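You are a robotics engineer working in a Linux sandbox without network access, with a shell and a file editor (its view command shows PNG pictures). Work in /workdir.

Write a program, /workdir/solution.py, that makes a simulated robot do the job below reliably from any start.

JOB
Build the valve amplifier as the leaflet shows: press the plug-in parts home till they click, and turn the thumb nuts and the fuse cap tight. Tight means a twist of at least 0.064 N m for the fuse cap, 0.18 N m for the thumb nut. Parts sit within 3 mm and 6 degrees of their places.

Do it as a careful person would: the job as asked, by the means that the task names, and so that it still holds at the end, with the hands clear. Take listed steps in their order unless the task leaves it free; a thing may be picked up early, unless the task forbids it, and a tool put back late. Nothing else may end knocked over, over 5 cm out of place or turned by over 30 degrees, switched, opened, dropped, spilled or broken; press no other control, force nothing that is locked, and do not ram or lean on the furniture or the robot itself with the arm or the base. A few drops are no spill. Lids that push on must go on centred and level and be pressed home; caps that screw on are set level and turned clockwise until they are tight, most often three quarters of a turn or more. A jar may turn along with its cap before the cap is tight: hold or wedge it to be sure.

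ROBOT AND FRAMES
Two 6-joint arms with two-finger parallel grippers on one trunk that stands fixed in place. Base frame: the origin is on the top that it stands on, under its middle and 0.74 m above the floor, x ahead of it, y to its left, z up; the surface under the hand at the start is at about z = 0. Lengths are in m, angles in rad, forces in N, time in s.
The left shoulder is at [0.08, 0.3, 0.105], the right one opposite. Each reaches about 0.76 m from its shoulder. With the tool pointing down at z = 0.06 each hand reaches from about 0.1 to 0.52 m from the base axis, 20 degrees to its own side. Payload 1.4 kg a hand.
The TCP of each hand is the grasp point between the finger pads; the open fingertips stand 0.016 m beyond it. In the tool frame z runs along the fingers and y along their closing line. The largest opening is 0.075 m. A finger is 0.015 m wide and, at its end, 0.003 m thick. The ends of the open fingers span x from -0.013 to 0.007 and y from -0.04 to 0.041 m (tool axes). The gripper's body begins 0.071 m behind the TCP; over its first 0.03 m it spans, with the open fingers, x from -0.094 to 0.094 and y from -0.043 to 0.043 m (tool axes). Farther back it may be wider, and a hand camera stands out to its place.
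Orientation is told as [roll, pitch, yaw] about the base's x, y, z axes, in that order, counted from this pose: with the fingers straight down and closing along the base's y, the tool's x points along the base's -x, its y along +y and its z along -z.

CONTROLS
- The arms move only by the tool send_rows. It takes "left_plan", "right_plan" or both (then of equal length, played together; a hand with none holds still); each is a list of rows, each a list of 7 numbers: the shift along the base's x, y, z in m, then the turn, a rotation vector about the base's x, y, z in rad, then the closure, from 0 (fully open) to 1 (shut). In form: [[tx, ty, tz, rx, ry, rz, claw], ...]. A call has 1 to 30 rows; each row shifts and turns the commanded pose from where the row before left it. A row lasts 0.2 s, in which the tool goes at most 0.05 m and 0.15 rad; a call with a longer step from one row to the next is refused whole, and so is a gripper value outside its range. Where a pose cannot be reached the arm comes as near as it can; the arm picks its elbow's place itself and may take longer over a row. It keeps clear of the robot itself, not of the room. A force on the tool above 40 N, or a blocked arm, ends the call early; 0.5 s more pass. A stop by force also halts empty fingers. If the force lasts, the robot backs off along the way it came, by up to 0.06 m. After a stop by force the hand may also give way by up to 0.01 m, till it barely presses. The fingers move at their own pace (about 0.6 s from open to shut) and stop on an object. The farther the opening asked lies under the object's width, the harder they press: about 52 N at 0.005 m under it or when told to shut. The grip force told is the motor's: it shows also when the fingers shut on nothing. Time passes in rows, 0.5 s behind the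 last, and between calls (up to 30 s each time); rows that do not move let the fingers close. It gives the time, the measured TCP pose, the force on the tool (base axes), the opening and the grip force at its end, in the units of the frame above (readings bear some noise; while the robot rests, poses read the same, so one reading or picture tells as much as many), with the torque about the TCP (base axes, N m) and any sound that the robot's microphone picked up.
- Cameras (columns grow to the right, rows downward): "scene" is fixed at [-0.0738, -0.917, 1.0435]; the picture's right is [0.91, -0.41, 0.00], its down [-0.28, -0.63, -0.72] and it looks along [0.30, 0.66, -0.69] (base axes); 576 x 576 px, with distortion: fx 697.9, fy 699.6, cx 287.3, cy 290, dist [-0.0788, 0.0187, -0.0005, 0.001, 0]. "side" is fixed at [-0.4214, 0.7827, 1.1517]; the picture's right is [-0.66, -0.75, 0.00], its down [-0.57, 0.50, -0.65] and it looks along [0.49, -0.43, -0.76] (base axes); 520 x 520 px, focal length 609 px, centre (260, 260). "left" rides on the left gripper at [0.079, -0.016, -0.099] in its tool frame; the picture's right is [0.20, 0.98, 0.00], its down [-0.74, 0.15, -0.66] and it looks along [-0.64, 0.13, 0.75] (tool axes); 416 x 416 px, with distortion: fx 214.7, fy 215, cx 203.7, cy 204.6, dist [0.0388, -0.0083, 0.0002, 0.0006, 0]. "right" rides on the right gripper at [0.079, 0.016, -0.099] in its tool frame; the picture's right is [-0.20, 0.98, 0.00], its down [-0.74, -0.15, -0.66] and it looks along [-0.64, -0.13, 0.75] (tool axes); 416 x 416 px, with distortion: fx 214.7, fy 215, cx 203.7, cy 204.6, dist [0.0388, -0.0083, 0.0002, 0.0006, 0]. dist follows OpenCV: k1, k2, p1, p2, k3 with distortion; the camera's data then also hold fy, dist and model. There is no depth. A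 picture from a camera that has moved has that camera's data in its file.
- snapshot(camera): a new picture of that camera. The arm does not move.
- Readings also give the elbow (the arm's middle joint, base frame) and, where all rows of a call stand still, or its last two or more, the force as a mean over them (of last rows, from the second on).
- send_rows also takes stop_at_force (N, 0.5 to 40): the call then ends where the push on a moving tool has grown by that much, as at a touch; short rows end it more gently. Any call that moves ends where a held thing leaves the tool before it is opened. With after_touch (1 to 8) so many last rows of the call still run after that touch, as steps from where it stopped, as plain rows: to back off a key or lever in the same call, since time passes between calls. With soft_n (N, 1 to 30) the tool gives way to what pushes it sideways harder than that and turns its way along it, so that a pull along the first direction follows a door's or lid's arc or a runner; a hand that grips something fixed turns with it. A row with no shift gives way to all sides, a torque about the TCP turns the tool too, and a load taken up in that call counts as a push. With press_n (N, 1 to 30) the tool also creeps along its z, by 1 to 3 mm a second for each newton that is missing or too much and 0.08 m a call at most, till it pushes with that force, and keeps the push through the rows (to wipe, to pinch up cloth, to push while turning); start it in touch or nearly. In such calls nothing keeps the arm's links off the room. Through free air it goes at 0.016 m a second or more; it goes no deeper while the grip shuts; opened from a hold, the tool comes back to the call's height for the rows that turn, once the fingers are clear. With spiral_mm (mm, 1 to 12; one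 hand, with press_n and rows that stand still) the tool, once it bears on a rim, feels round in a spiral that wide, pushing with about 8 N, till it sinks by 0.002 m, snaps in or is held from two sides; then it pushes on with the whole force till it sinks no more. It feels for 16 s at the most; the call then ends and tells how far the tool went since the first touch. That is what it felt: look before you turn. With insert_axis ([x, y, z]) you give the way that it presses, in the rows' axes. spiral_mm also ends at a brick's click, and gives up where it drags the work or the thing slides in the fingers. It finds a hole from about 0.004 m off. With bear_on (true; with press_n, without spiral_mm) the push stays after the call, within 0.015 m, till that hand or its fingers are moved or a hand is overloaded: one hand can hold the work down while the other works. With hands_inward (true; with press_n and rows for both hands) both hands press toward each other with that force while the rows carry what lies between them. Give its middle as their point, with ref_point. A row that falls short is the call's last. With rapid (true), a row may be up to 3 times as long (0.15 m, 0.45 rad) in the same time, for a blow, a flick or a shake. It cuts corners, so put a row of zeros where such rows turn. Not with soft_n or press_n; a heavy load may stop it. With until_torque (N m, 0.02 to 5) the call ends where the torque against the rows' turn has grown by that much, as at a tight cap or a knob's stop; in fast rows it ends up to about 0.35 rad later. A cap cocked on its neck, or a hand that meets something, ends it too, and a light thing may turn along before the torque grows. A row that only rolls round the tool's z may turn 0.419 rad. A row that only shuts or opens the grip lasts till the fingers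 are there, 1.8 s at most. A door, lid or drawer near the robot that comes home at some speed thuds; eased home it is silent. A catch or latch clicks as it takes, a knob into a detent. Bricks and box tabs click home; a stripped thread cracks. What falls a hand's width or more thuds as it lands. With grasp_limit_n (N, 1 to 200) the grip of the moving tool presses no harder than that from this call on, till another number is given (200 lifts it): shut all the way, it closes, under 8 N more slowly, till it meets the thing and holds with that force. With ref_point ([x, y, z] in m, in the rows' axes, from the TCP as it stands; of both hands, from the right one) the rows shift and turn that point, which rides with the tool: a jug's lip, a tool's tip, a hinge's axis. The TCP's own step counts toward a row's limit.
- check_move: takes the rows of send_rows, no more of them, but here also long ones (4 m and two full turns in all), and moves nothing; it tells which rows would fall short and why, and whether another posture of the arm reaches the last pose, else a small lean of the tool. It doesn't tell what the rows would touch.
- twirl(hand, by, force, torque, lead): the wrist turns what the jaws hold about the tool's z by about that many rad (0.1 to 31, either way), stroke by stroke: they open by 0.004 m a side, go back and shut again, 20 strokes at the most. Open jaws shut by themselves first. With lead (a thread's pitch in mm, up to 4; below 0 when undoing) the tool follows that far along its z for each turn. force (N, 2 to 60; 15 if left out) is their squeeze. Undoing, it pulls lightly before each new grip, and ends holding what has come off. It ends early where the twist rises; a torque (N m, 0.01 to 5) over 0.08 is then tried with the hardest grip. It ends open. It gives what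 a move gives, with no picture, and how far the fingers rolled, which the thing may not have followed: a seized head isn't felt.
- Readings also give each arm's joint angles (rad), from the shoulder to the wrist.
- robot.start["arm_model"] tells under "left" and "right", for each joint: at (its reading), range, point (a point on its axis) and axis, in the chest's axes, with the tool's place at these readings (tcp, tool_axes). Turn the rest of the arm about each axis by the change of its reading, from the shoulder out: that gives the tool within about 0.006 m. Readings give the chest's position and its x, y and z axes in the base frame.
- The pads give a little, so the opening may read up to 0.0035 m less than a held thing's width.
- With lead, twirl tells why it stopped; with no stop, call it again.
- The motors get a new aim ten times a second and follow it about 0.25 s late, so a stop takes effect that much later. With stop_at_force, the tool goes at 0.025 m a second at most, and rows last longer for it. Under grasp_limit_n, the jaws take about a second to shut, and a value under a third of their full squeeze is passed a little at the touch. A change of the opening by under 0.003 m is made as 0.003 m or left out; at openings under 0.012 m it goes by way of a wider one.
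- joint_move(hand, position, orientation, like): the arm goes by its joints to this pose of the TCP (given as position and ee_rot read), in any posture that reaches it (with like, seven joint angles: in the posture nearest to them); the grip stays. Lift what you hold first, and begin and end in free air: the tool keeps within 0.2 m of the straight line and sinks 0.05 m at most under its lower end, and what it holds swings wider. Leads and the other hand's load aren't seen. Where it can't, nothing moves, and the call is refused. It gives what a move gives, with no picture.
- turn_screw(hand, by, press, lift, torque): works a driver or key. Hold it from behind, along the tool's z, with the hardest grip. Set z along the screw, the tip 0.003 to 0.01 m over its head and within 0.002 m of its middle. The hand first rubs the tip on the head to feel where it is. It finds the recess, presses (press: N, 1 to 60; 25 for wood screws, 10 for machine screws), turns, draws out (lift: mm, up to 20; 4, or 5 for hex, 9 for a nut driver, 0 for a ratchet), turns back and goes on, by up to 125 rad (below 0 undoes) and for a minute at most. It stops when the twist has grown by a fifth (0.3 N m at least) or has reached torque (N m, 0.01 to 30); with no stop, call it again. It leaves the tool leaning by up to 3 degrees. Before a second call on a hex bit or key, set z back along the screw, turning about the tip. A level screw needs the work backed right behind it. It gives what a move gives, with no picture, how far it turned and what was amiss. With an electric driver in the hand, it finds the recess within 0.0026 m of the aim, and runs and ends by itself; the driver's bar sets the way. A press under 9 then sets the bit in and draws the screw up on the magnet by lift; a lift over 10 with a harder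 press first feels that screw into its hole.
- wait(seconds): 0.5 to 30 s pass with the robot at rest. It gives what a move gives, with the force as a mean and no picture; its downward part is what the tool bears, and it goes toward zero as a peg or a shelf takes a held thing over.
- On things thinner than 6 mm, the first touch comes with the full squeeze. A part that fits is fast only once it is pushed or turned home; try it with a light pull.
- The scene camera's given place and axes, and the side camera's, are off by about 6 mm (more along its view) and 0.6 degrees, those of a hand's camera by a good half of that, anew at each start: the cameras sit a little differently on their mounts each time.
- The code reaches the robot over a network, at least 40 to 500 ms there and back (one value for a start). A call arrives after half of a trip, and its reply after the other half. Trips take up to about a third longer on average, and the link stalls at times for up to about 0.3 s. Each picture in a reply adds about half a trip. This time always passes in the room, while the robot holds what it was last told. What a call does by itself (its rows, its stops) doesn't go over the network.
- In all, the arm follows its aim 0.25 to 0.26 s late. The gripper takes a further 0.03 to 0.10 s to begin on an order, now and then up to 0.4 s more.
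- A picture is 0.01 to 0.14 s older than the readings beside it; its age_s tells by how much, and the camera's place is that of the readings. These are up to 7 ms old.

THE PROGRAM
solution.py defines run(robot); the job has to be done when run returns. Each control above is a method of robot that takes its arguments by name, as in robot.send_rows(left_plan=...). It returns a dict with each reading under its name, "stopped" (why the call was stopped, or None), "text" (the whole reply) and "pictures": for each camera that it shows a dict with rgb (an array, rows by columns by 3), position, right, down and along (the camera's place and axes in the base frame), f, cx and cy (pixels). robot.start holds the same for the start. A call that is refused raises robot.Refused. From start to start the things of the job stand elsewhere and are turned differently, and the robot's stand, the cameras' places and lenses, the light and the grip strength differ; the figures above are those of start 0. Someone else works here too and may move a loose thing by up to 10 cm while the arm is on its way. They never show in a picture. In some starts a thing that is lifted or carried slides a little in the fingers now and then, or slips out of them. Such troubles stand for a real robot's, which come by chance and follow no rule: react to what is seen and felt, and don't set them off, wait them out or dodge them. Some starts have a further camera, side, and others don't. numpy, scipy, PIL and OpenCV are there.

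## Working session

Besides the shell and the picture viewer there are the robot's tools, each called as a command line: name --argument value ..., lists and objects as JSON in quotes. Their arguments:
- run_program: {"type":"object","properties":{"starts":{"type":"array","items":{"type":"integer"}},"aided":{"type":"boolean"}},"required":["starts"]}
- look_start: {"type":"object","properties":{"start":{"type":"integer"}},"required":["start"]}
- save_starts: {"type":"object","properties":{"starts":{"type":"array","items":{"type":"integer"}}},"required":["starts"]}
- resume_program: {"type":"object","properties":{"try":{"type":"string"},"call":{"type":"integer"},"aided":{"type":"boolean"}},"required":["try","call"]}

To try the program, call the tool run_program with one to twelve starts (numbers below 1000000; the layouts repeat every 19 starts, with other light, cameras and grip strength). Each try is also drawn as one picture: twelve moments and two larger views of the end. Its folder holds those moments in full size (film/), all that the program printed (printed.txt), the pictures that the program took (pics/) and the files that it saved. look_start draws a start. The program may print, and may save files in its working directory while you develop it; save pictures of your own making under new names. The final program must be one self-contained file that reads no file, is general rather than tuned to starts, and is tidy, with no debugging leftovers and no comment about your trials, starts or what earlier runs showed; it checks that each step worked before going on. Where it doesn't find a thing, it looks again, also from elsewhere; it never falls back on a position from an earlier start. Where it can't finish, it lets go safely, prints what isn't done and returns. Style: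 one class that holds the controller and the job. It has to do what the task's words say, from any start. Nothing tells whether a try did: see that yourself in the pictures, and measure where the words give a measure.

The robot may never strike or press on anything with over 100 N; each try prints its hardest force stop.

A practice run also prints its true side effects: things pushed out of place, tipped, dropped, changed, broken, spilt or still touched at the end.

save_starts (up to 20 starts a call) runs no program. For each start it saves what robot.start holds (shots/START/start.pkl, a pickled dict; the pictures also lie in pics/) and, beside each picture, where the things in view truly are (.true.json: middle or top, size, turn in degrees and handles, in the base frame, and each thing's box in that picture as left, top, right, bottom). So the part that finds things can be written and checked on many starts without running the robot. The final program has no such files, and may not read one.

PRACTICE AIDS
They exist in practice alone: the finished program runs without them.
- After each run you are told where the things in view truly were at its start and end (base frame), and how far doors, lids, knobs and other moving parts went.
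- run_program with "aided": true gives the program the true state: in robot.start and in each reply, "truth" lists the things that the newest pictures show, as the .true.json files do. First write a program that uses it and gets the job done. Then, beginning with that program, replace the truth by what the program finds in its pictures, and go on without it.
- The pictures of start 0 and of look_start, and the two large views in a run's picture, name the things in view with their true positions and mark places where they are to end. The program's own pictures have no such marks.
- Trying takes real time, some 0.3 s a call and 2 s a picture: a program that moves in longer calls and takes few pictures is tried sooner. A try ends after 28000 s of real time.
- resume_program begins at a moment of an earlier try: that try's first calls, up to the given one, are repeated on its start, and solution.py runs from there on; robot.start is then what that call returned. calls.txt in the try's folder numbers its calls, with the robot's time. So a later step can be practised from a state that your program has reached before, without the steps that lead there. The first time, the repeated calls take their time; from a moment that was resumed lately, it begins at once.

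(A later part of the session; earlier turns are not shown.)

```bash
cd /workdir; ls; ls dev src; wc -l src/* dev/*; cat build.sh lg.sh
```

```text
build.sh
dev
lg.sh
pics
runs
shots
solution.py
src
start0
v
dev:
ba0.py
ba1.py
ba2.py
cal16.pkl
cal17.pkl
cal18.pkl
devlib.py
e1.py
e2.py
e3.py
geo.py
hull.py
hullv.pkl
kin1.py
kin2.py
kin3.py
kin4.py
lib0.py
mosaic.py
occ.npy
poses18.pkl
poses18b.pkl
sheet.py
t1.py
t2.py
t3.py
t4.py
use.py
views.pkl
vis0.py
x1.py
x2.py
x3.py
x4.py
x5.py
xlib.py
zoom.py

src:
00_head.py
10_geometry.py
20_things.py
30_vision.py
40_plan.py
50_control.py
      13 src/00_head.py
     169 src/10_geometry.py
     115 src/20_things.py
     238 src/30_vision.py
     125 src/40_plan.py
     259 src/50_control.py
      32 dev/ba0.py
      27 dev/ba1.py
      21 dev/ba2.py
       0 dev/cal16.pkl
       3 dev/cal17.pkl
       0 dev/cal18.pkl
      51 dev/devlib.py
      22 dev/e1.py
      31 dev/e2.py
      60 dev/e3.py
      19 dev/geo.py
      46 dev/hull.py
  160812 dev/hullv.pkl
      44 dev/kin1.py
      58 dev/kin2.py
      33 dev/kin3.py
      41 dev/kin4.py
      70 dev/lib0.py
       9 dev/mosaic.py
       1 dev/occ.npy
      18 dev/poses18.pkl
      56 dev/poses18b.pkl
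      11 dev/sheet.py
      11 dev/t1.py
      15 dev/t2.py
      17 dev/t3.py
      12 dev/t4.py
      24 dev/use.py
      84 dev/views.pkl
     108 dev/vis0.py
       9 dev/x1.py
      22 dev/x2.py
      17 dev/x3.py
      24 dev/x4.py
      14 dev/x5.py
      55 dev/xlib.py
      15 dev/zoom.py
  162811 total
#!/bin/bash
# usage: build.sh [experiment files]
cd /workdir
if [ -z "$1" ]; then cat src/*.py > solution.py; else cat src/*.py dev/devlib.py "$@" > solution.py; fi
python3 -c "import ast;ast.parse(open('/workdir/solution.py').read())" && wc -l solution.py
#!/bin/bash
cut -c1-${2:-330} /workdir/runs/$1*/log.txt | sed "s/array//g; s/  */ /g; s/[][(),']//g; s/tool err//; s/truth in chassis/TR/"
```

```bash
cd /workdir; cat src/00_head.py src/10_geometry.py src/20_things.py
```

```text
"""Builds the valve amplifier of the leaflet with two arms."""
import itertools
import math
from types import SimpleNamespace as Record

import cv2
import numpy as np
from scipy.spatial.distance import cdist
from scipy.spatial.transform import Rotation

MM = .001
DEG = math.pi / 180

# ---------------------------------------------------------------- rigid motions

X, Y, Z = np.eye(3)


def pose(R=None, p=(0, 0, 0)):
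    T = np.eye(4)
    if R is not None:
        T[:3, :3] = R
    T[:3, 3] = p
    return T


def shift(x=0., y=0., z=0.):
    return pose(None, (x, y, z))


def turn(axis, angle):
    return pose(cv2.Rodrigues(np.asarray(axis, float) * angle)[0])


def inverse(T):
    return pose(T[:3, :3].T, -T[:3, :3].T @ T[:3, 3])


def from_twist(d):
    """Pose from a rotation vector and a shift."""
    return pose(cv2.Rodrigues(np.array(d[:3], float))[0], d[3:])


def to_twist(T):
    return np.r_[Rotation.from_matrix(T[:3, :3]).as_rotvec(), T[:3, 3]]


def apply(T, points):
    return np.asarray(points) @ T[:3, :3].T + T[:3, 3]


def unit(v):
    return v / (np.linalg.norm(v, axis=-1, keepdims=True) + 1e-12)


def along(axis, origin, side=X):
    """Pose at origin whose z is axis and whose x lies as near to side as it can."""
    z = unit(np.asarray(axis, float))
    y = np.cross(z, side)
    y = unit(y if np.linalg.norm(y) > .05 else np.cross(z, np.roll(side, 1)))
    return pose(np.c_[np.cross(y, z), y, z], origin)


def planar(x, y, yaw):
    return shift(x, y) @ turn(Z, yaw)


def angle_between(a, b):
    return math.acos(np.clip(unit(a) @ unit(b), -1, 1))


# ---------------------------------------------------------------- the arms

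HANDS = ("left", "right")
OTHER = {"left": "right", "right": "left"}
SIDE = {"left": 1, "right": -1}
ROOT = {hand: np.array([.06, .3 * SIDE[hand], .105]) for hand in HANDS}
DOWN = pose(np.diag([-1., 1, -1]))      # the tool, fingers down, at no roll, pitch or yaw
UPPER_ARM, FOREARM, WRIST, CRANK = .264, .2522, .0737, .2402
TCP = shift(.044, 0, .1666)             # seen from the last joint
OPEN = .075
# Joints: base turn, shoulder, elbow, wrist pitch, wrist swing, roll.
JOINT_AXES = np.array([Z, Y, Y, Y, -X, Z])
JOINT_STEPS = np.array([[0, 0, 0], [.02, 0, 0], [0, 0, UPPER_ARM], [0, 0, FOREARM],
                        [0, 0, WRIST], [0, 0, 0]])
JOINT_ZERO = np.array([0, 0, -CRANK, CRANK, 0, 0])
LOWER = np.array([-2.3, -1.2, .55, -1.5, -1.3, -2.02])
UPPER = np.array([2.3, 1.9, 2.95, 1.52, 1.3, 2.02])
BACKLASH = np.array([1.7, .6, 0, 0, 1.2, .6]) * 1e-3
CROSS = np.array([np.cross(np.eye(3), axis) for axis in JOINT_AXES])


def link_frames(root, q):
    """Frames of the six links and of the tool for joint angles q (..., 6)."""
    angle = (np.asarray(q) + JOINT_ZERO)[..., None, None]
    steps = np.zeros(angle.shape[:-2] + (4, 4))
    steps[..., :3, :3] = np.eye(3) + np.sin(angle) * CROSS + (1 - np.cos(angle)) * (CROSS @ CROSS)
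    steps[..., :3, 3] = JOINT_STEPS
    steps[..., 3, 3] = 1
    frames = [root @ steps[..., 0, :, :]]
    for j in range(1, 6):
        frames.append(frames[-1] @ steps[..., j, :, :])
    return np.stack(frames + [frames[-1] @ TCP], -3)


def joint_angles(root, T):
    """Elbow-up joint angles for tool poses T (..., 4, 4); NaN where out of reach."""
    T = inverse(root) @ T @ inverse(TCP)
    w, tool_x, tool_z = T[..., :3, 3], T[..., :3, 0], T[..., :3, 2]
    base = np.arctan2(w[..., 1], w[..., 0])
    out = np.stack([np.cos(base), np.sin(base), 0 * base], -1)
    left = np.cross(Z, out)
    swing = np.arcsin(np.clip((tool_z * left).sum(-1), -1, 1))
    pitch = np.arctan2((tool_z * out).sum(-1), tool_z[..., 2]) % (2 * np.pi)
    a = np.hypot(w[..., 0], w[..., 1]) - .02 - WRIST * np.sin(pitch)
    b = w[..., 2] - WRIST * np.cos(pitch)
    c = (a * a + b * b - UPPER_ARM ** 2 - FOREARM ** 2) / (2 * UPPER_ARM * FOREARM)
    bend = np.arccos(np.where(abs(c) <= 1, c, np.nan))
    shoulder = np.arctan2(a, b) - np.arctan2(FOREARM * np.sin(bend), UPPER_ARM + FOREARM * c)
    zero_x = out * np.cos(pitch)[..., None] - Z * np.sin(pitch)[..., None]
    roll = np.arctan2((tool_x * np.cross(tool_z, zero_x)).sum(-1), (tool_x * zero_x).sum(-1))
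    return np.stack([base, shoulder, bend + CRANK, pitch - shoulder - bend - CRANK, swing, roll], -1)


def joint_lines(frames):
    """Direction of, and a point on, each joint's axis."""
    return np.einsum("...jab,jb->...ja", frames[..., :6, :3, :3], JOINT_AXES), frames[..., :6, :3, 3]


def gravity_load(root, q):
    """Moment of the hand's weight about each joint, per newton."""
    frames = link_frames(root, q)
    axes, points = joint_lines(frames)
    middle = frames[..., 5, :3, 3] + .04 * frames[..., 5, :3, 2]
    return (axes * np.cross(middle[..., None, :] - points, -Z)).sum(-1)


def joint_margin(q):
    """How far the nearest joint is from its limit; negative beyond it or out of reach."""
    return np.nan_to_num(np.minimum(q - LOWER, UPPER - q).min(-1), nan=-1)


# The robot as balls: rows of x, y, z, radius in mm.
FINGER_SECTIONS = [(13, -5, 5, 3.4), (7, -11, 6, 4.5), (0, -17, 6, 6), (-8, -25, 7, 8),  # z, x from,
                   (-17, -34, 7, 10.5), (-28, -45, 8, 14), (-41, -60, 9, 20), (-57, -94, 10, 26)]  # to, thickness


def finger_balls():
    balls = []
    for z, x0, x1, thick in FINGER_SECTIONS:
        count = int(np.clip((x1 - x0) / thick + 1, 3, 6))
        balls += [(x, thick / 2, z, thick / 2 + .5) for x in np.linspace(x0 + thick / 2, x1 - thick / 2, count)]
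    return np.array(balls) * MM


def hand_balls(hand):
    y = -16 * SIDE[hand]
    palm = [(x, side, -80, 17) for x in (-80, -55, -30, -5) for side in (-29, 0, 29)]
    motor = [(-44, 0, z, 33) for z in (-105, -135, -165)] + [(-78, side, -102, 18) for side in (-15, 15)]
    camera = [(88, y, -106, 25)] + [(x, y * (x + 44) / 127, -134 + (x + 44) * .22, 12) for x in (0, 20, 40, 60)]
    return np.array(palm + motor + camera) * MM


FINGER_BALLS = finger_balls()
HAND_BALLS = {hand: hand_balls(hand) for hand in HANDS}
LINK_BALLS = np.array([  # link, then a ball in its frame
    (0, 0, 0, -70, 48), (0, 10, 0, -35, 48), (1, 0, 0, 0, 52), (1, 0, 0, 50, 44), (1, 0, 0, 95, 40),
    (1, 0, 0, 135, 40), (1, 0, 0, 175, 40), (1, 0, 0, 215, 46), (2, 0, 0, 0, 56), (2, -50, 0, 10, 46),
    (2, -50, 0, 55, 46), (2, -40, 0, 95, 42), (2, -30, 0, 135, 40), (2, -18, 0, 175, 40), (2, -5, 0, 215, 40),
    (3, 0, 0, 0, 46), (3, -25, 0, 35, 38), (3, -62, 0, 74, 42)])


def robot_balls(hand, frames, width, load=None):
    """Centres (..., n, 3) and radii of the balls of an arm: links, hand, fingers, then the load."""
    finger = FINGER_BALLS + [0, width / 2, 0, 0]
    tool = np.vstack([HAND_BALLS[hand], finger, finger * [1, -1, 1, 1]] + ([] if load is None else [load]))
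    links = frames[..., LINK_BALLS[:, 0], :3, :]
    on_links = np.einsum("...nab,nb->...na", links[..., :3], LINK_BALLS[:, 1:4] * MM) + links[..., 3]
    on_tool = tool[:, :3] @ np.swapaxes(frames[..., 6, :3, :3], -1, -2) + frames[..., 6, None, :3, 3]
    return np.concatenate([on_links, on_tool], -2), np.r_[LINK_BALLS[:, 4] * MM, tool[:, 3]]



# ---------------------------------------------------------------- the things

COLOURS = dict(  # of the ends or the top, and of the sides
    plate=[(160, 150, 130)] * 2, red=[(95, 30, 25), (60, 22, 26)], white=[(215, 205, 175), (135, 125, 100)],
    brass=[(140, 120, 55), (105, 88, 38)], brown=[(75, 48, 33), (48, 32, 22)], black=[(45, 42, 37), (26, 24, 19)],
    steel=[(150, 140, 120), (115, 107, 90)], gold=[(170, 125, 50), (130, 92, 35)], mat=[(65, 90, 105)] * 2,
    cream=[(190, 170, 120), (140, 120, 85)], scarlet=[(140, 30, 25), (95, 22, 20)], blue=[(25, 45, 105)] * 2,
    glass=[(55, 68, 75)] * 2, core=[(65, 58, 45)] * 2, tin=[(115, 112, 100)] * 2,
    orange=[(190, 100, 55), (125, 60, 35)], wood=[(175, 120, 60), (120, 80, 40)], paper=[(185, 175, 150)] * 2)


def shape(tubes=(), boxes=(), spacing=2):
    """A thing as tubes (x, y, inner and outer radius, foot, top, colour) and boxes (corner, corner, colour) in mm."""
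    colours = [COLOURS[item[-1]] for item in list(tubes) + list(boxes)]
    tubes = np.array([item[:6] for item in tubes], float).reshape(-1, 6) * MM
    boxes = np.array([item[:2] for item in boxes], float).reshape(-1, 2, 3) * MM
    corners = [(x + s * r, y + s * r, z) for x, y, _, r, z0, z1 in tubes for s, z in ((-1, z0), (1, z1))]
    corners = np.vstack([np.reshape(corners, (-1, 3)), boxes.reshape(-1, 3)])
    low, high = corners.min(0), corners.max(0)
    return Record(tubes=tubes, boxes=boxes, colours=np.array(colours, float), spacing=spacing * MM,
                  middle=(low + high) / 2, half=(high - low) / 2)


def turned(*rings):
    """A round part from rings (inner and outer radius, foot, top, colour); its z points up once it is fitted."""
    return shape([(0, 0) + ring for ring in rings])


def valve(length):
    return turned((0, 6.5, 0, 7, "steel"), (0, 10.7, 7, length - 9, "core"), (0, 7, length - 9, length - 4, "core"),
                  (0, 1.5, length - 4, length, "glass"))


PLATE = 52
BOTH = (-1, 1)
CHASSIS = shape(
    [tube for s in BOTH for tube in (
        (s * 88, -45, 0, 13.3, PLATE, 59, "white"), (s * 29.3, -45, 0, 13.3, PLATE, 59, "white"),
        (s * 62.2, 11.4, 18, 20, PLATE, 60.5, "brass"), (s * 118.4, 75.6, 0, 2.9, PLATE, 103.4, "steel"),
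        (s * 145.4, -45, 0, 5, PLATE, 89, "gold"), (s * 145.4, -45, 0, 3, 89, 103, "steel"),
        (s * 58.1, -91.9, 0, 3, PLATE, 65.2, "steel"))]
    + [(0, 11.4, 9.4, 16.9, PLATE, 62.9, "brown"), (-135.2, 11.4, 0, 6.7, PLATE, 71.8, "black")],
    [((-157.4, -107.2, PLATE - .1), (157.4, 107.2, PLATE), "plate"), ((-165, -115, 12), (165, 115, 48.5), "red"),
     ((-43.8, 49.4, PLATE), (43.8, 105.4, 108.5), "black")], spacing=4.5)

SHAPES = {
    "chassis": CHASSIS,
    "transformer": turned((4, 28, 0, 14, "black"), (4, 28, 14, 28, "gold"), (4, 28, 28, 42, "black")),
    "nut": turned((3, 13, 0, 14, "gold")),
    "fuse": turned((0, 3, 0, 32, "cream")),
    "fuse cap": turned((0, 11.5, 0, 24, "scarlet")),
    "rectifier": turned((0, 8, 0, 12, "steel"), (0, 16, 12, 30, "brown"), (0, 15, 30, 78, "core"), (0, 9, 78, 86, "core")),
    "capacitor": turned((0, 17.5, 0, 52, "blue")),
    "input valve": valve(54),
    "output valve": valve(77),
    "can": turned((12, 13.5, 0, 49, "tin"), (6, 13.5, 49, 50, "tin")),
    "guard": shape([], [((-158, -23, 0), (158, 23, 5), "orange")], spacing=4),
    "knob": turned((0, 14, 0, 19, "cream")),
    "room": shape([(-20, 0, 0, 50, 0, 900, "black")], [((790, -900, 0), (900, 900, 900), "paper")]),
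    "leaflet": shape([], [((0, -240, 0), (3, 240, 330), "paper")], spacing=8),
    "rack": shape([], [((-100, -65, 0), (100, 65, 18), "wood")], spacing=5),
}


def thing(kind, T):
    return Record(kind=kind, shape=SHAPES[kind], T=T)


def centre(item):
    return apply(item.T, item.shape.middle)


def solids_of(things):
    """Things as rounded boxes: the motion into each one's frame, its half sizes and its corner radius."""
    frames, sizes = [], []
    for item in things:
        into = inverse(item.T)
        for x, y, _, r, z0, z1 in item.shape.tubes:
            frames.append(shift(-x, -y, -(z0 + z1) / 2) @ into)
            sizes.append((r, r, (z1 - z0) / 2, r))
        for low, high in item.shape.boxes:
            frames.append(shift(*-(low + high) / 2) @ into)
            sizes.append((*(high - low) / 2, 0))
    return Record(frames=np.reshape(frames, (-1, 4, 4)), sizes=np.reshape(sizes, (-1, 4)))


def gap_to_solids(centres, radii, solids, far=.05):
    """Distance of each ball from the nearest solid, up to far."""
    flat, radii = centres.reshape(-1, 3), np.broadcast_to(radii, centres.shape[:-1]).ravel()
    gap = np.full(len(flat), far)
    if len(solids.sizes):
        middles = -np.einsum("nba,nb->na", solids.frames[:, :3, :3], solids.frames[:, :3, 3])
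        ball, solid = np.nonzero(cdist(flat, middles) - np.linalg.norm(solids.sizes[:, :3], axis=1) < (far + radii)[:, None])
        frames, sizes = solids.frames[solid], solids.sizes[solid]
        out = abs(np.einsum("nab,nb->na", frames[:, :3, :3], flat[ball]) + frames[:, :3, 3]) - sizes[:, :3]
        side = np.hypot(*np.maximum(out[:, :2] + sizes[:, 3:], 0).T) - sizes[:, 3]
        np.minimum.at(gap, ball, np.hypot(np.maximum(side, 0), np.maximum(out[:, 2], 0)) - radii[ball])
    return gap.reshape(centres.shape[:-1])


def balls_of(item):
    """Balls (x, y, z, radius) that fill a part, in its own frame."""
    balls = []
    for _, _, _, r, z0, z1 in item.shape.tubes:
        small = min(r, max((z1 - z0) / 2, 3 * MM))
        ring = [(0, 0)] if small > .7 * r else [((r - small) * math.cos(a), (r - small) * math.sin(a))
                                                for a in np.arange(8) * np.pi / 4]
        count = int(max(z1 - z0 - 2 * small, 0) / small + 1.9)
        balls += [(x, y, z, small) for x, y in ring for z in np.linspace(z0 + small, z1 - small, count)]
    for low, high in item.shape.boxes:
        balls += [(x, y, (low[2] + high[2]) / 2, 5 * MM) for x in np.linspace(low[0] + 4 * MM, high[0] - 4 * MM, 22)
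                  for y in (low[1] + 4 * MM, high[1] - 4 * MM)]
    return np.array(balls)
```

```bash
cd /workdir; cat src/30_vision.py src/40_plan.py
```

```text
# ---------------------------------------------------------------- seeing


def lens_of(picture):
    f = np.array([picture["f"], picture.get("fy", picture["f"])], float)
    return Record(f=f, c=np.array([picture["cx"], picture["cy"]], float),
                  dist=np.array(picture.get("dist", [0] * 5), float))


def given_pose(picture):
    u, _, v = np.linalg.svd(np.array([picture["right"], picture["down"], picture["along"]], float).T)
    return pose(u @ v, picture["position"])


def project(lens, points):
    """Pixels of points in the camera's frame."""
    n = np.clip(points[..., :2] / np.maximum(points[..., 2:], 1e-3), -1.5, 1.5)
    x, y, r2 = n[..., 0], n[..., 1], (n * n).sum(-1)
    k1, k2, p1, p2, k3 = lens.dist
    g = 1 + r2 * (k1 + r2 * (k2 + r2 * k3))
    return np.stack([x * g + 2 * p1 * x * y + p2 * (r2 + 2 * x * x),
                     y * g + p1 * (r2 + 2 * y * y) + 2 * p2 * x * y], -1) * lens.f + lens.c


def rays(lens, pixels):
    """Directions in the camera's frame, with z = 1."""
    K = np.array([[lens.f[0], 0, lens.c[0]], [0, lens.f[1], lens.c[1]], [0, 0, 1]])
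    flat = cv2.undistortPoints(np.asarray(pixels, float).reshape(-1, 1, 2), K, lens.dist).reshape(-1, 2)
    return np.c_[flat, np.ones(len(flat))]


def sample(image, pixels):
    pixels = pixels.astype(np.float32)
    return cv2.remap(image, pixels[..., 0], pixels[..., 1], cv2.INTER_LINEAR, borderMode=cv2.BORDER_CONSTANT)


def free_of(lens, size, centres, radii):
    """Mask of the pixels that none of these balls, given in the camera's frame, hides."""
    steps = np.arange(size // 4) * 4 + 1.5
    directions = unit(rays(lens, np.stack(np.meshgrid(steps, steps), -1))).astype(np.float32)
    distance = np.linalg.norm(centres, axis=1)
    ahead = (distance > 1.6 * radii) & (centres[:, 2] > 0)
    limit = np.sqrt(1 - (radii[ahead] / distance[ahead]) ** 2).astype(np.float32)
    hidden = (directions @ unit(centres[ahead]).T.astype(np.float32) > limit).any(1)
    mask = cv2.resize((~hidden).reshape(len(steps), -1).astype(np.float32), (size, size)) > .7
    return cv2.erode(mask.astype(np.uint8), np.ones((5, 5)), borderValue=0)


def seen_at(view, points):
    """Pixels of points, and whether they lie in the open part of the picture."""
    local = apply(inverse(view.T), points)
    pixels = project(view.lens, local)
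    index = np.clip(pixels + .5, 0, len(view.mask) - 1).astype(int)
    return pixels, (local[..., 2] > .02) & (view.mask[index[..., 1], index[..., 0]] > 0)


def cast_shape(form, origin, d):
    """Where rays first meet a shape, and its colour there; all in the shape's frame."""
    d = np.where(abs(d) < 1e-9, 1e-9, d)
    x, y, inner, outer, z0, z1 = form.tubes.T
    ox, oy, dz = origin[0] - x, origin[1] - y, d[:, 2:]
    a = d[:, :1] ** 2 + d[:, 1:2] ** 2
    nearest = -(ox * d[:, :1] + oy * d[:, 1:2]) / a
    miss = ox * ox + oy * oy - a * nearest ** 2
    end = (np.where(dz < 0, z1, z0) - origin[2]) / dz
    r2 = miss + a * (end - nearest) ** 2
    ends, walls = np.where((r2 < outer ** 2) & (r2 >= inner ** 2), end, np.inf), np.inf
    for r, way in ((outer, -1), (inner, 1)):
        t = nearest + way * np.sqrt(np.maximum(r * r - miss, 0) / a)
        z = origin[2] + t * dz
        walls = np.minimum(walls, np.where((miss < r * r) & (z > z0) & (z < z1), t, np.inf))
    t = (form.boxes - origin) / d[:, None, None]
    enter = t.min(2)
    first = np.where(enter.max(2) < t.max(2).min(2), enter.max(2), np.inf)
    flat = enter.argmax(2) == 2
    hits = np.hstack([ends, np.where(flat, first, np.inf), walls, np.where(flat, np.inf, first)])
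    hits[hits <= 0] = np.inf
    return hits.min(1), np.vstack([form.colours[:, 0], form.colours[:, 1]])[hits.argmin(1)]


def cast(things, origin, d):
    """Depth and colour that rays meet among these things on the mat."""
    depth = np.where(d[:, 2] < 0, -origin[2] / np.minimum(d[:, 2], -1e-9), 9.)
    colour = np.tile(np.array(COLOURS["mat"][0], float), (len(d), 1))
    for item in things:
        to = centre(item) - origin
        near = np.nonzero(to @ to - np.maximum(unit(d) @ to, 0) ** 2 < item.shape.half @ item.shape.half)[0]
        if len(near):
            t, tint = cast_shape(item.shape, apply(inverse(item.T), origin), d[near] @ item.T[:3, :3])
            closer = t < depth[near]
            depth[near[closer]], colour[near[closer]] = t[closer], tint[closer]
    return depth, colour


def edges_of(form, eye):
    """Points on a shape's rims, corners and outlines as seen from eye, and their directions."""
    points, directions = [], []

    def line(a, b):
        count = max(int(np.linalg.norm(b - a) / form.spacing), 1)
        points.append(a + np.outer((np.arange(count) + .5) / count, b - a))
        directions.append(np.tile(unit(b - a), (count, 1)))

    for x, y, inner, outer, z0, z1 in form.tubes:
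        for r in (inner, outer) if inner else (outer,):
            a = np.linspace(0, 2 * np.pi, max(int(2 * np.pi * r / form.spacing), 8), endpoint=False)
            for z in (z0, z1):
                points.append(np.c_[x + r * np.cos(a), y + r * np.sin(a), z + 0 * a])
                directions.append(np.c_[-np.sin(a), np.cos(a), 0 * a])
        away = max(math.hypot(eye[0] - x, eye[1] - y), outer)
        for s in BOTH:
            a = math.atan2(eye[1] - y, eye[0] - x) + s * math.acos(outer / away)
            line(*[np.array([x + outer * math.cos(a), y + outer * math.sin(a), z]) for z in (z0, z1)])
    for box in form.boxes:
        for axis, corner in itertools.product(range(3), itertools.product((0, 1), repeat=3)):
            if corner[axis] == 0 and (corner[2] or box[1, 2] - box[0, 2] > MM):
                a = box[corner, (0, 1, 2)]
                line(a, a + (box[1] - box[0]) * np.eye(3)[axis])
    return np.vstack(points), np.vstack(directions)


def expected_edges(view, item, others):
    """The edges of a thing that should show in a view, with the step in colour across each."""
    eye = view.T[:3, 3]
    points, directions = edges_of(item.shape, apply(inverse(item.T), eye))
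    pixels, shown = seen_at(view, apply(item.T, points))
    points, directions, pixels = points[shown], directions[shown], pixels[shown]
    if not len(points):
        return None
    to_camera = inverse(view.T) @ item.T
    run = unit(project(view.lens, apply(to_camera, points + directions * 1e-4)) - pixels)
    across = np.c_[-run[:, 1], run[:, 0]]
    d = rays(view.lens, [pixels - across, pixels, pixels + across]) @ view.T[:3, :3].T
    depth, colour = cast([item] + others, eye, d)
    step = colour.reshape(3, -1, 3)[2] - colour.reshape(3, -1, 3)[0]
    keep = (depth.reshape(3, -1)[1] > apply(to_camera, points)[:, 2] - 1.5 * MM) & (np.linalg.norm(step, axis=1) > 25)
    return Record(points=points[keep], pixels=pixels[keep], across=across[keep], step=step[keep]) if keep.any() else None


def find_edges(view, edges, reach):
    """For each expected edge, the best match within reach pixels across it, and its weight."""
    s = np.arange(-reach - 1, reach + 1.01, .5)
    profile = sample(view.image, edges.pixels[:, None] + s[:, None] * edges.across[:, None])
    change, s = profile[:, 2:] - profile[:, :-2], s[1:-1]
    g = np.einsum("nsk,nk->ns", change, unit(edges.step))
    g -= .5 * np.sqrt(np.maximum((change ** 2).sum(2) - g * g, 0))
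    peak = (g[:, 1:-1] >= g[:, 2:]) & (g[:, 1:-1] > g[:, :-2])
    enough = .35 * np.linalg.norm(edges.step, axis=1)[:, None]
    score = np.where(peak, np.minimum(g[:, 1:-1], enough) * np.exp(-.5 * (s[1:-1] / reach) ** 2), 0)
    best, row = score.argmax(1) + 1, np.arange(len(g))
    before, at, after = g[row, best - 1], g[row, best], g[row, best + 1]
    offset = s[best] + .25 * (before - after) / np.minimum(before - 2 * at + after, -1e-6)
    found = score.max(1) > 2.5
    return edges.pixels + np.where(found, offset, 0)[:, None] * edges.across, np.clip(at / 12, 0, 1) * found


def fit_edges(item, views, others, pivot, spread, reaches=(6, 4, 2, 2)):
    """Lays a thing's edges on those in the views. It may turn and shift by about spread in the frame pivot.

    Gives the thing's pose, that motion, what the edges tell about it, their number and the share that fits.
    """
    seat, motion = inverse(pivot) @ item.T, np.eye(4)
    prior = 1 / np.square(np.maximum(spread, 1e-7))
    told, share, count = np.zeros((6, 6)), 0, 0
    for reach in reaches:
        moved = Record(shape=item.shape, T=pivot @ motion @ seat)
        matches = [(view, edges, *find_edges(view, edges, reach)) for view in views
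                   for edges in [expected_edges(view, moved, others)] if edges]
        for _ in range(3 if matches else 0):
            slopes, errors, weights = [], [], []
            for view, edges, pixels, weight in matches:
                to_camera = inverse(view.T) @ pivot
                points = apply(motion @ seat, edges.points)
                local = apply(to_camera, points)
                g = edges.across * view.lens.f / local[:, 2:]
                g = np.c_[g, -(g * local[:, :2]).sum(1) / local[:, 2]] @ to_camera[:3, :3]
                slopes.append(np.c_[np.cross(points, g), g])
                errors.append(((pixels - project(view.lens, local)) * edges.across).sum(1))
                weights.append(weight)
            J, e, w = np.vstack(slopes), np.concatenate(errors), np.concatenate(weights)
            share, count = ((w > 0) & (abs(e) < .8)).mean(), len(e)
            w = w / (1 + (4 * e / reach) ** 2)
            told = J.T @ (J * w[:, None])
            motion = from_twist(np.linalg.solve(told + np.diag(prior), J.T @ (w * e) - prior * to_twist(motion))) @ motion
    return Record(T=pivot @ motion @ seat, motion=motion, told=told, share=share, count=count)


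def search_edges(view, item, others, pivot, covariance, random):
    """A pose at which a thing's edges roughly meet the picture, among turns and shifts in the frame pivot."""
    T = item.T
    for blur in (5, 3.5, 2.5, 1.5):
        edges = expected_edges(view, Record(shape=item.shape, T=T), others)
        if not edges:
            break
        some = random.permutation(len(edges.points))[:300]
        points, across, step = apply(inverse(pivot) @ T, edges.points[some]), edges.across[some], edges.step[some]
        tries = random.multivariate_normal(np.zeros(6), covariance, 1200)
        moved = points @ Rotation.from_rotvec(tries[:, :3]).as_matrix().transpose(0, 2, 1) + tries[:, None, 3:]
        pixels = project(view.lens, apply(inverse(view.T) @ pivot, moved))
        smooth = cv2.GaussianBlur(view.image, (0, 0), blur)
        change = sample(smooth, pixels + blur * across) - sample(smooth, pixels - blur * across)
        strength = np.clip((change * step).sum(-1) / (step * step).sum(-1), -.4, .4) * sample(view.mask, pixels)
        best = tries[np.argsort(-strength.mean(1))[:30]]
        T = pivot @ from_twist(best[:8].mean(0)) @ inverse(pivot) @ T
        covariance = np.cov(best.T)
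    return T


def plane_grid(low, high, cell, z):
    """Points of a level grid; rows run along y and columns along x."""
    x, y = np.meshgrid(np.arange(low[0], high[0], cell), np.arange(low[1], high[1], cell))
    return np.stack([x, y, z + 0 * x], -1)


def chassis_guesses(view):
    """Likely poses of the chassis in a view from afar, by its pale plate, red rim and black transformer."""
    def features(rgb):
        level = np.log(rgb + 12.)
        return np.stack([level.mean(-1), 2 * (level[..., 0] - level[..., 1]), level[..., 1] - level[..., 2]], -1)

    cell, half = 5 * MM, 44
    grid = plane_grid((-.1, -.65), (.75, .65), cell, PLATE * MM)
    pixels, shown = seen_at(view, grid)
    top = features(sample(view.image, pixels)).astype(np.float32)
    top = np.where(shown[..., None], np.clip(top - np.median(top[shown], 0), -1, 1), 0).astype(np.float32)
    patch = plane_grid((-half * cell,) * 2, ((half + .5) * cell,) * 2, cell, 0).reshape(-1, 3)
    eye = view.T[:3, 3] - (.32, 0, 0)
    found = []
    for yaw in np.arange(0, 360, 5) * DEG:
        _, colour = cast([thing("chassis", turn(Z, yaw))], eye, patch + PLATE * MM * Z - eye)
        model = (features(colour) - features(np.array(COLOURS["mat"][0]))).reshape(2 * half + 1, -1, 3)
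        model = np.clip(model, -1, 1).astype(np.float32)
        score = cv2.matchTemplate(top, model - model.mean((0, 1)), cv2.TM_CCORR_NORMED)
        row, column = np.unravel_index(score.argmax(), score.shape)
        found.append((score.max(), *grid[row + half, column + half, :2], yaw))
    return [planar(*item[1:]) for item in sorted(found, reverse=True)[:4]]


# ---------------------------------------------------------------- planning and calibration

LEVERS = np.array([.5, .6, .45, .28, .22, .14])     # how far each joint moves the hand at most, per radian


def between(a, b, step=.02):
    """Postures from a to b, so near together that nothing on the arm jumps by more than step."""
    return np.linspace(a, b, int(np.linalg.norm((b - a) * LEVERS) * 1.3 / step) + 2)


def find_way(free, start, goal, random):
    """Corners of a way from one posture to another on which free(postures) holds, or None."""
    def clear(a, b):
        return free(between(a, b)).all()

    def trace(tree, index):
        return [] if index is None else trace(tree, tree[index][1]) + [tree[index][0]]

    def grow(tree, target):
        index = int(np.argmin([np.linalg.norm((q - target) * LEVERS) for q, _ in tree]))
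        line = between(tree[index][0], target)
        count = int(np.argmin(np.r_[free(line), False]))
        if count == len(line) or count > 2:
            tree.append((line[count - 1 if count == len(line) else count - 2], index))
        return count == len(line)

    if clear(start, goal):
        return [start, goal]
    trees = [(start, None)], [(goal, None)]
    for attempt in range(300):
        first, second = trees[attempt % 2], trees[1 - attempt % 2]
        target = start + (goal - start) * random.random() + random.normal(size=6) * min(.25 + attempt / 80, .9)
        grow(first, np.clip(target - [0, .25, .15, 0, 0, 0], LOWER + .1, UPPER - .1))
        if grow(second, first[-1][0]):
            way = trace(trees[0], len(trees[0]) - 1) + trace(trees[1], len(trees[1]) - 1)[-2::-1]
            for _ in range(2):
                dense = [q for a, b in zip(way, way[1:]) for q in between(a, b, .12)[:-1]] + way[-1:]
                way, index = dense[:1], 0
                while index < len(dense) - 1:
                    index = next(k for k in range(len(dense) - 1, index, -1) if k == index + 1 or clear(dense[index], dense[k]))
                    way.append(dense[index])
                way.reverse()
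            return way
    return None


def rows_along(hand, aims, pace=1.):
    """Rows that take the commanded joint angles through these aims, starting and ending gently."""
    def rows(q):
        T = link_frames(pose(None, ROOT[hand]), q)[:, 6]
        return np.c_[np.diff(T[:, :3, 3], axis=0),
                     Rotation.from_matrix(T[1:, :3, :3] @ T[:-1, :3, :3].transpose(0, 2, 1)).as_rotvec()]

    aims = np.vstack([between(a, b, .01)[:-1] for a, b in zip(aims, aims[1:])] + [aims[-1]])
    fine = rows(aims)
    needed = np.max([np.linalg.norm(fine[:, :3], axis=1) / .048, np.linalg.norm(fine[:, 3:], axis=1) / .145,
                     abs(np.diff(aims, axis=0)).max(1) / .25], axis=0)
    time = np.r_[0, np.cumsum(needed / pace + 1e-9)]
    for count in itertools.count(1):
        steps = np.minimum(np.minimum(np.arange(count), np.arange(count)[::-1]) + 1, 2.5) / 2.5
        if steps.sum() >= time[-1]:
            marks = np.r_[0, steps.cumsum()] * time[-1] / steps.sum()
            return list(rows(np.array([np.interp(marks, time, joint) for joint in aims.T]).T))


# What differs between an arm and its readings: the root's pose, the joints' zeros, the camera's seat, and sag.
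MOUNT = {"left": from_twist([-.5987, -.4877, 1.3038, .079, -.0164, -.0994]),
         "right": from_twist([-.5147, -.6322, 1.6907, .079, .0164, -.0994])}
MODEL_SPREAD = np.array([.012] * 3 + [.008] * 3 + [.02] * 3 + [.05] * 3 + [.004] * 3 + [.002, .002, .006]
                        + [1e-6, .05, .05, .15, .15, .15])
CHASSIS_SPREAD = np.array([.02, .02, .02])          # turn, x, y
VIEW_NOISE = np.array([.0012] * 3 + [.0003] * 3)    # of a camera's pose, beyond the model


def arm_model(hand, values):
    return Record(root=pose(None, ROOT[hand]) @ from_twist(values[:6]), zero=values[6:12],
                  mount=MOUNT[hand] @ from_twist(values[12:18]), sag=values[18:])


def true_angles(model, motor, way=0):
    return motor + model.zero + model.sag * gravity_load(model.root, motor) - BACKLASH * way


def motor_angles(model, q, way=0):
    return q - model.zero - model.sag * gravity_load(model.root, q - model.zero) + BACKLASH * way


def seen_from(frame, axes, points):
    """Twists in a frame of turns about these lines."""
    R = frame[:3, :3]
    return np.c_[axes @ R, np.cross(axes, frame[:3, 3] - points) @ R].T


def camera_slopes(hand, values, motor, way, chassis):
    """A hand camera's pose, and how it moves against the chassis with both arms' models and the chassis' pose."""
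    model = arm_model(hand, values.reshape(-1)[:48].reshape(2, 24)[HANDS.index(hand)])
    frames = link_frames(model.root, true_angles(model, motor, way))
    T = frames[6] @ model.mount
    joints = seen_from(T, *joint_lines(frames))
    slides = np.r_[np.zeros((3, 3)), T[:3, :3].T]
    own = np.hstack([seen_from(T, np.eye(3), ROOT[hand]), slides, joints, np.eye(6), joints * gravity_load(model.root, motor)])
    both = [own, 0 * own] if hand == "left" else [0 * own, own]
    return T, np.hstack(both + [-seen_from(T, Z[None], chassis[:3, 3]), -slides[:, :2]])


def view_weight(told):
    """Information on a camera's pose from its picture, less what the model of the arm cannot follow."""
    return np.linalg.inv(np.linalg.inv(told + np.eye(6)) + np.diag(VIEW_NOISE ** 2))


def fit_models(sights, guess, values):
    """Both arms' models and the chassis' pose from sights of it; gives the values, that pose and their covariance."""
    prior = 1 / np.r_[MODEL_SPREAD, MODEL_SPREAD, CHASSIS_SPREAD] ** 2
    for round_ in range(5):
        chassis = shift(*values[49:]) @ guess @ turn(Z, values[48])
        H, g = np.diag(prior), -prior * values
        for sight in sights:
            T, J = camera_slopes(sight.hand, values, sight.motor, sight.way, chassis)
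            error = to_twist(inverse(T) @ chassis @ sight.T)
            weight = sight.weight / (1 + (round_ > 1) * error @ sight.weight @ error / 30)
            H, g = H + J.T @ weight @ J, g + J.T @ weight @ error
        values = values + np.linalg.solve(H, g)
    return values, shift(*values[49:]) @ guess @ turn(Z, values[48]), np.linalg.inv(H)
```

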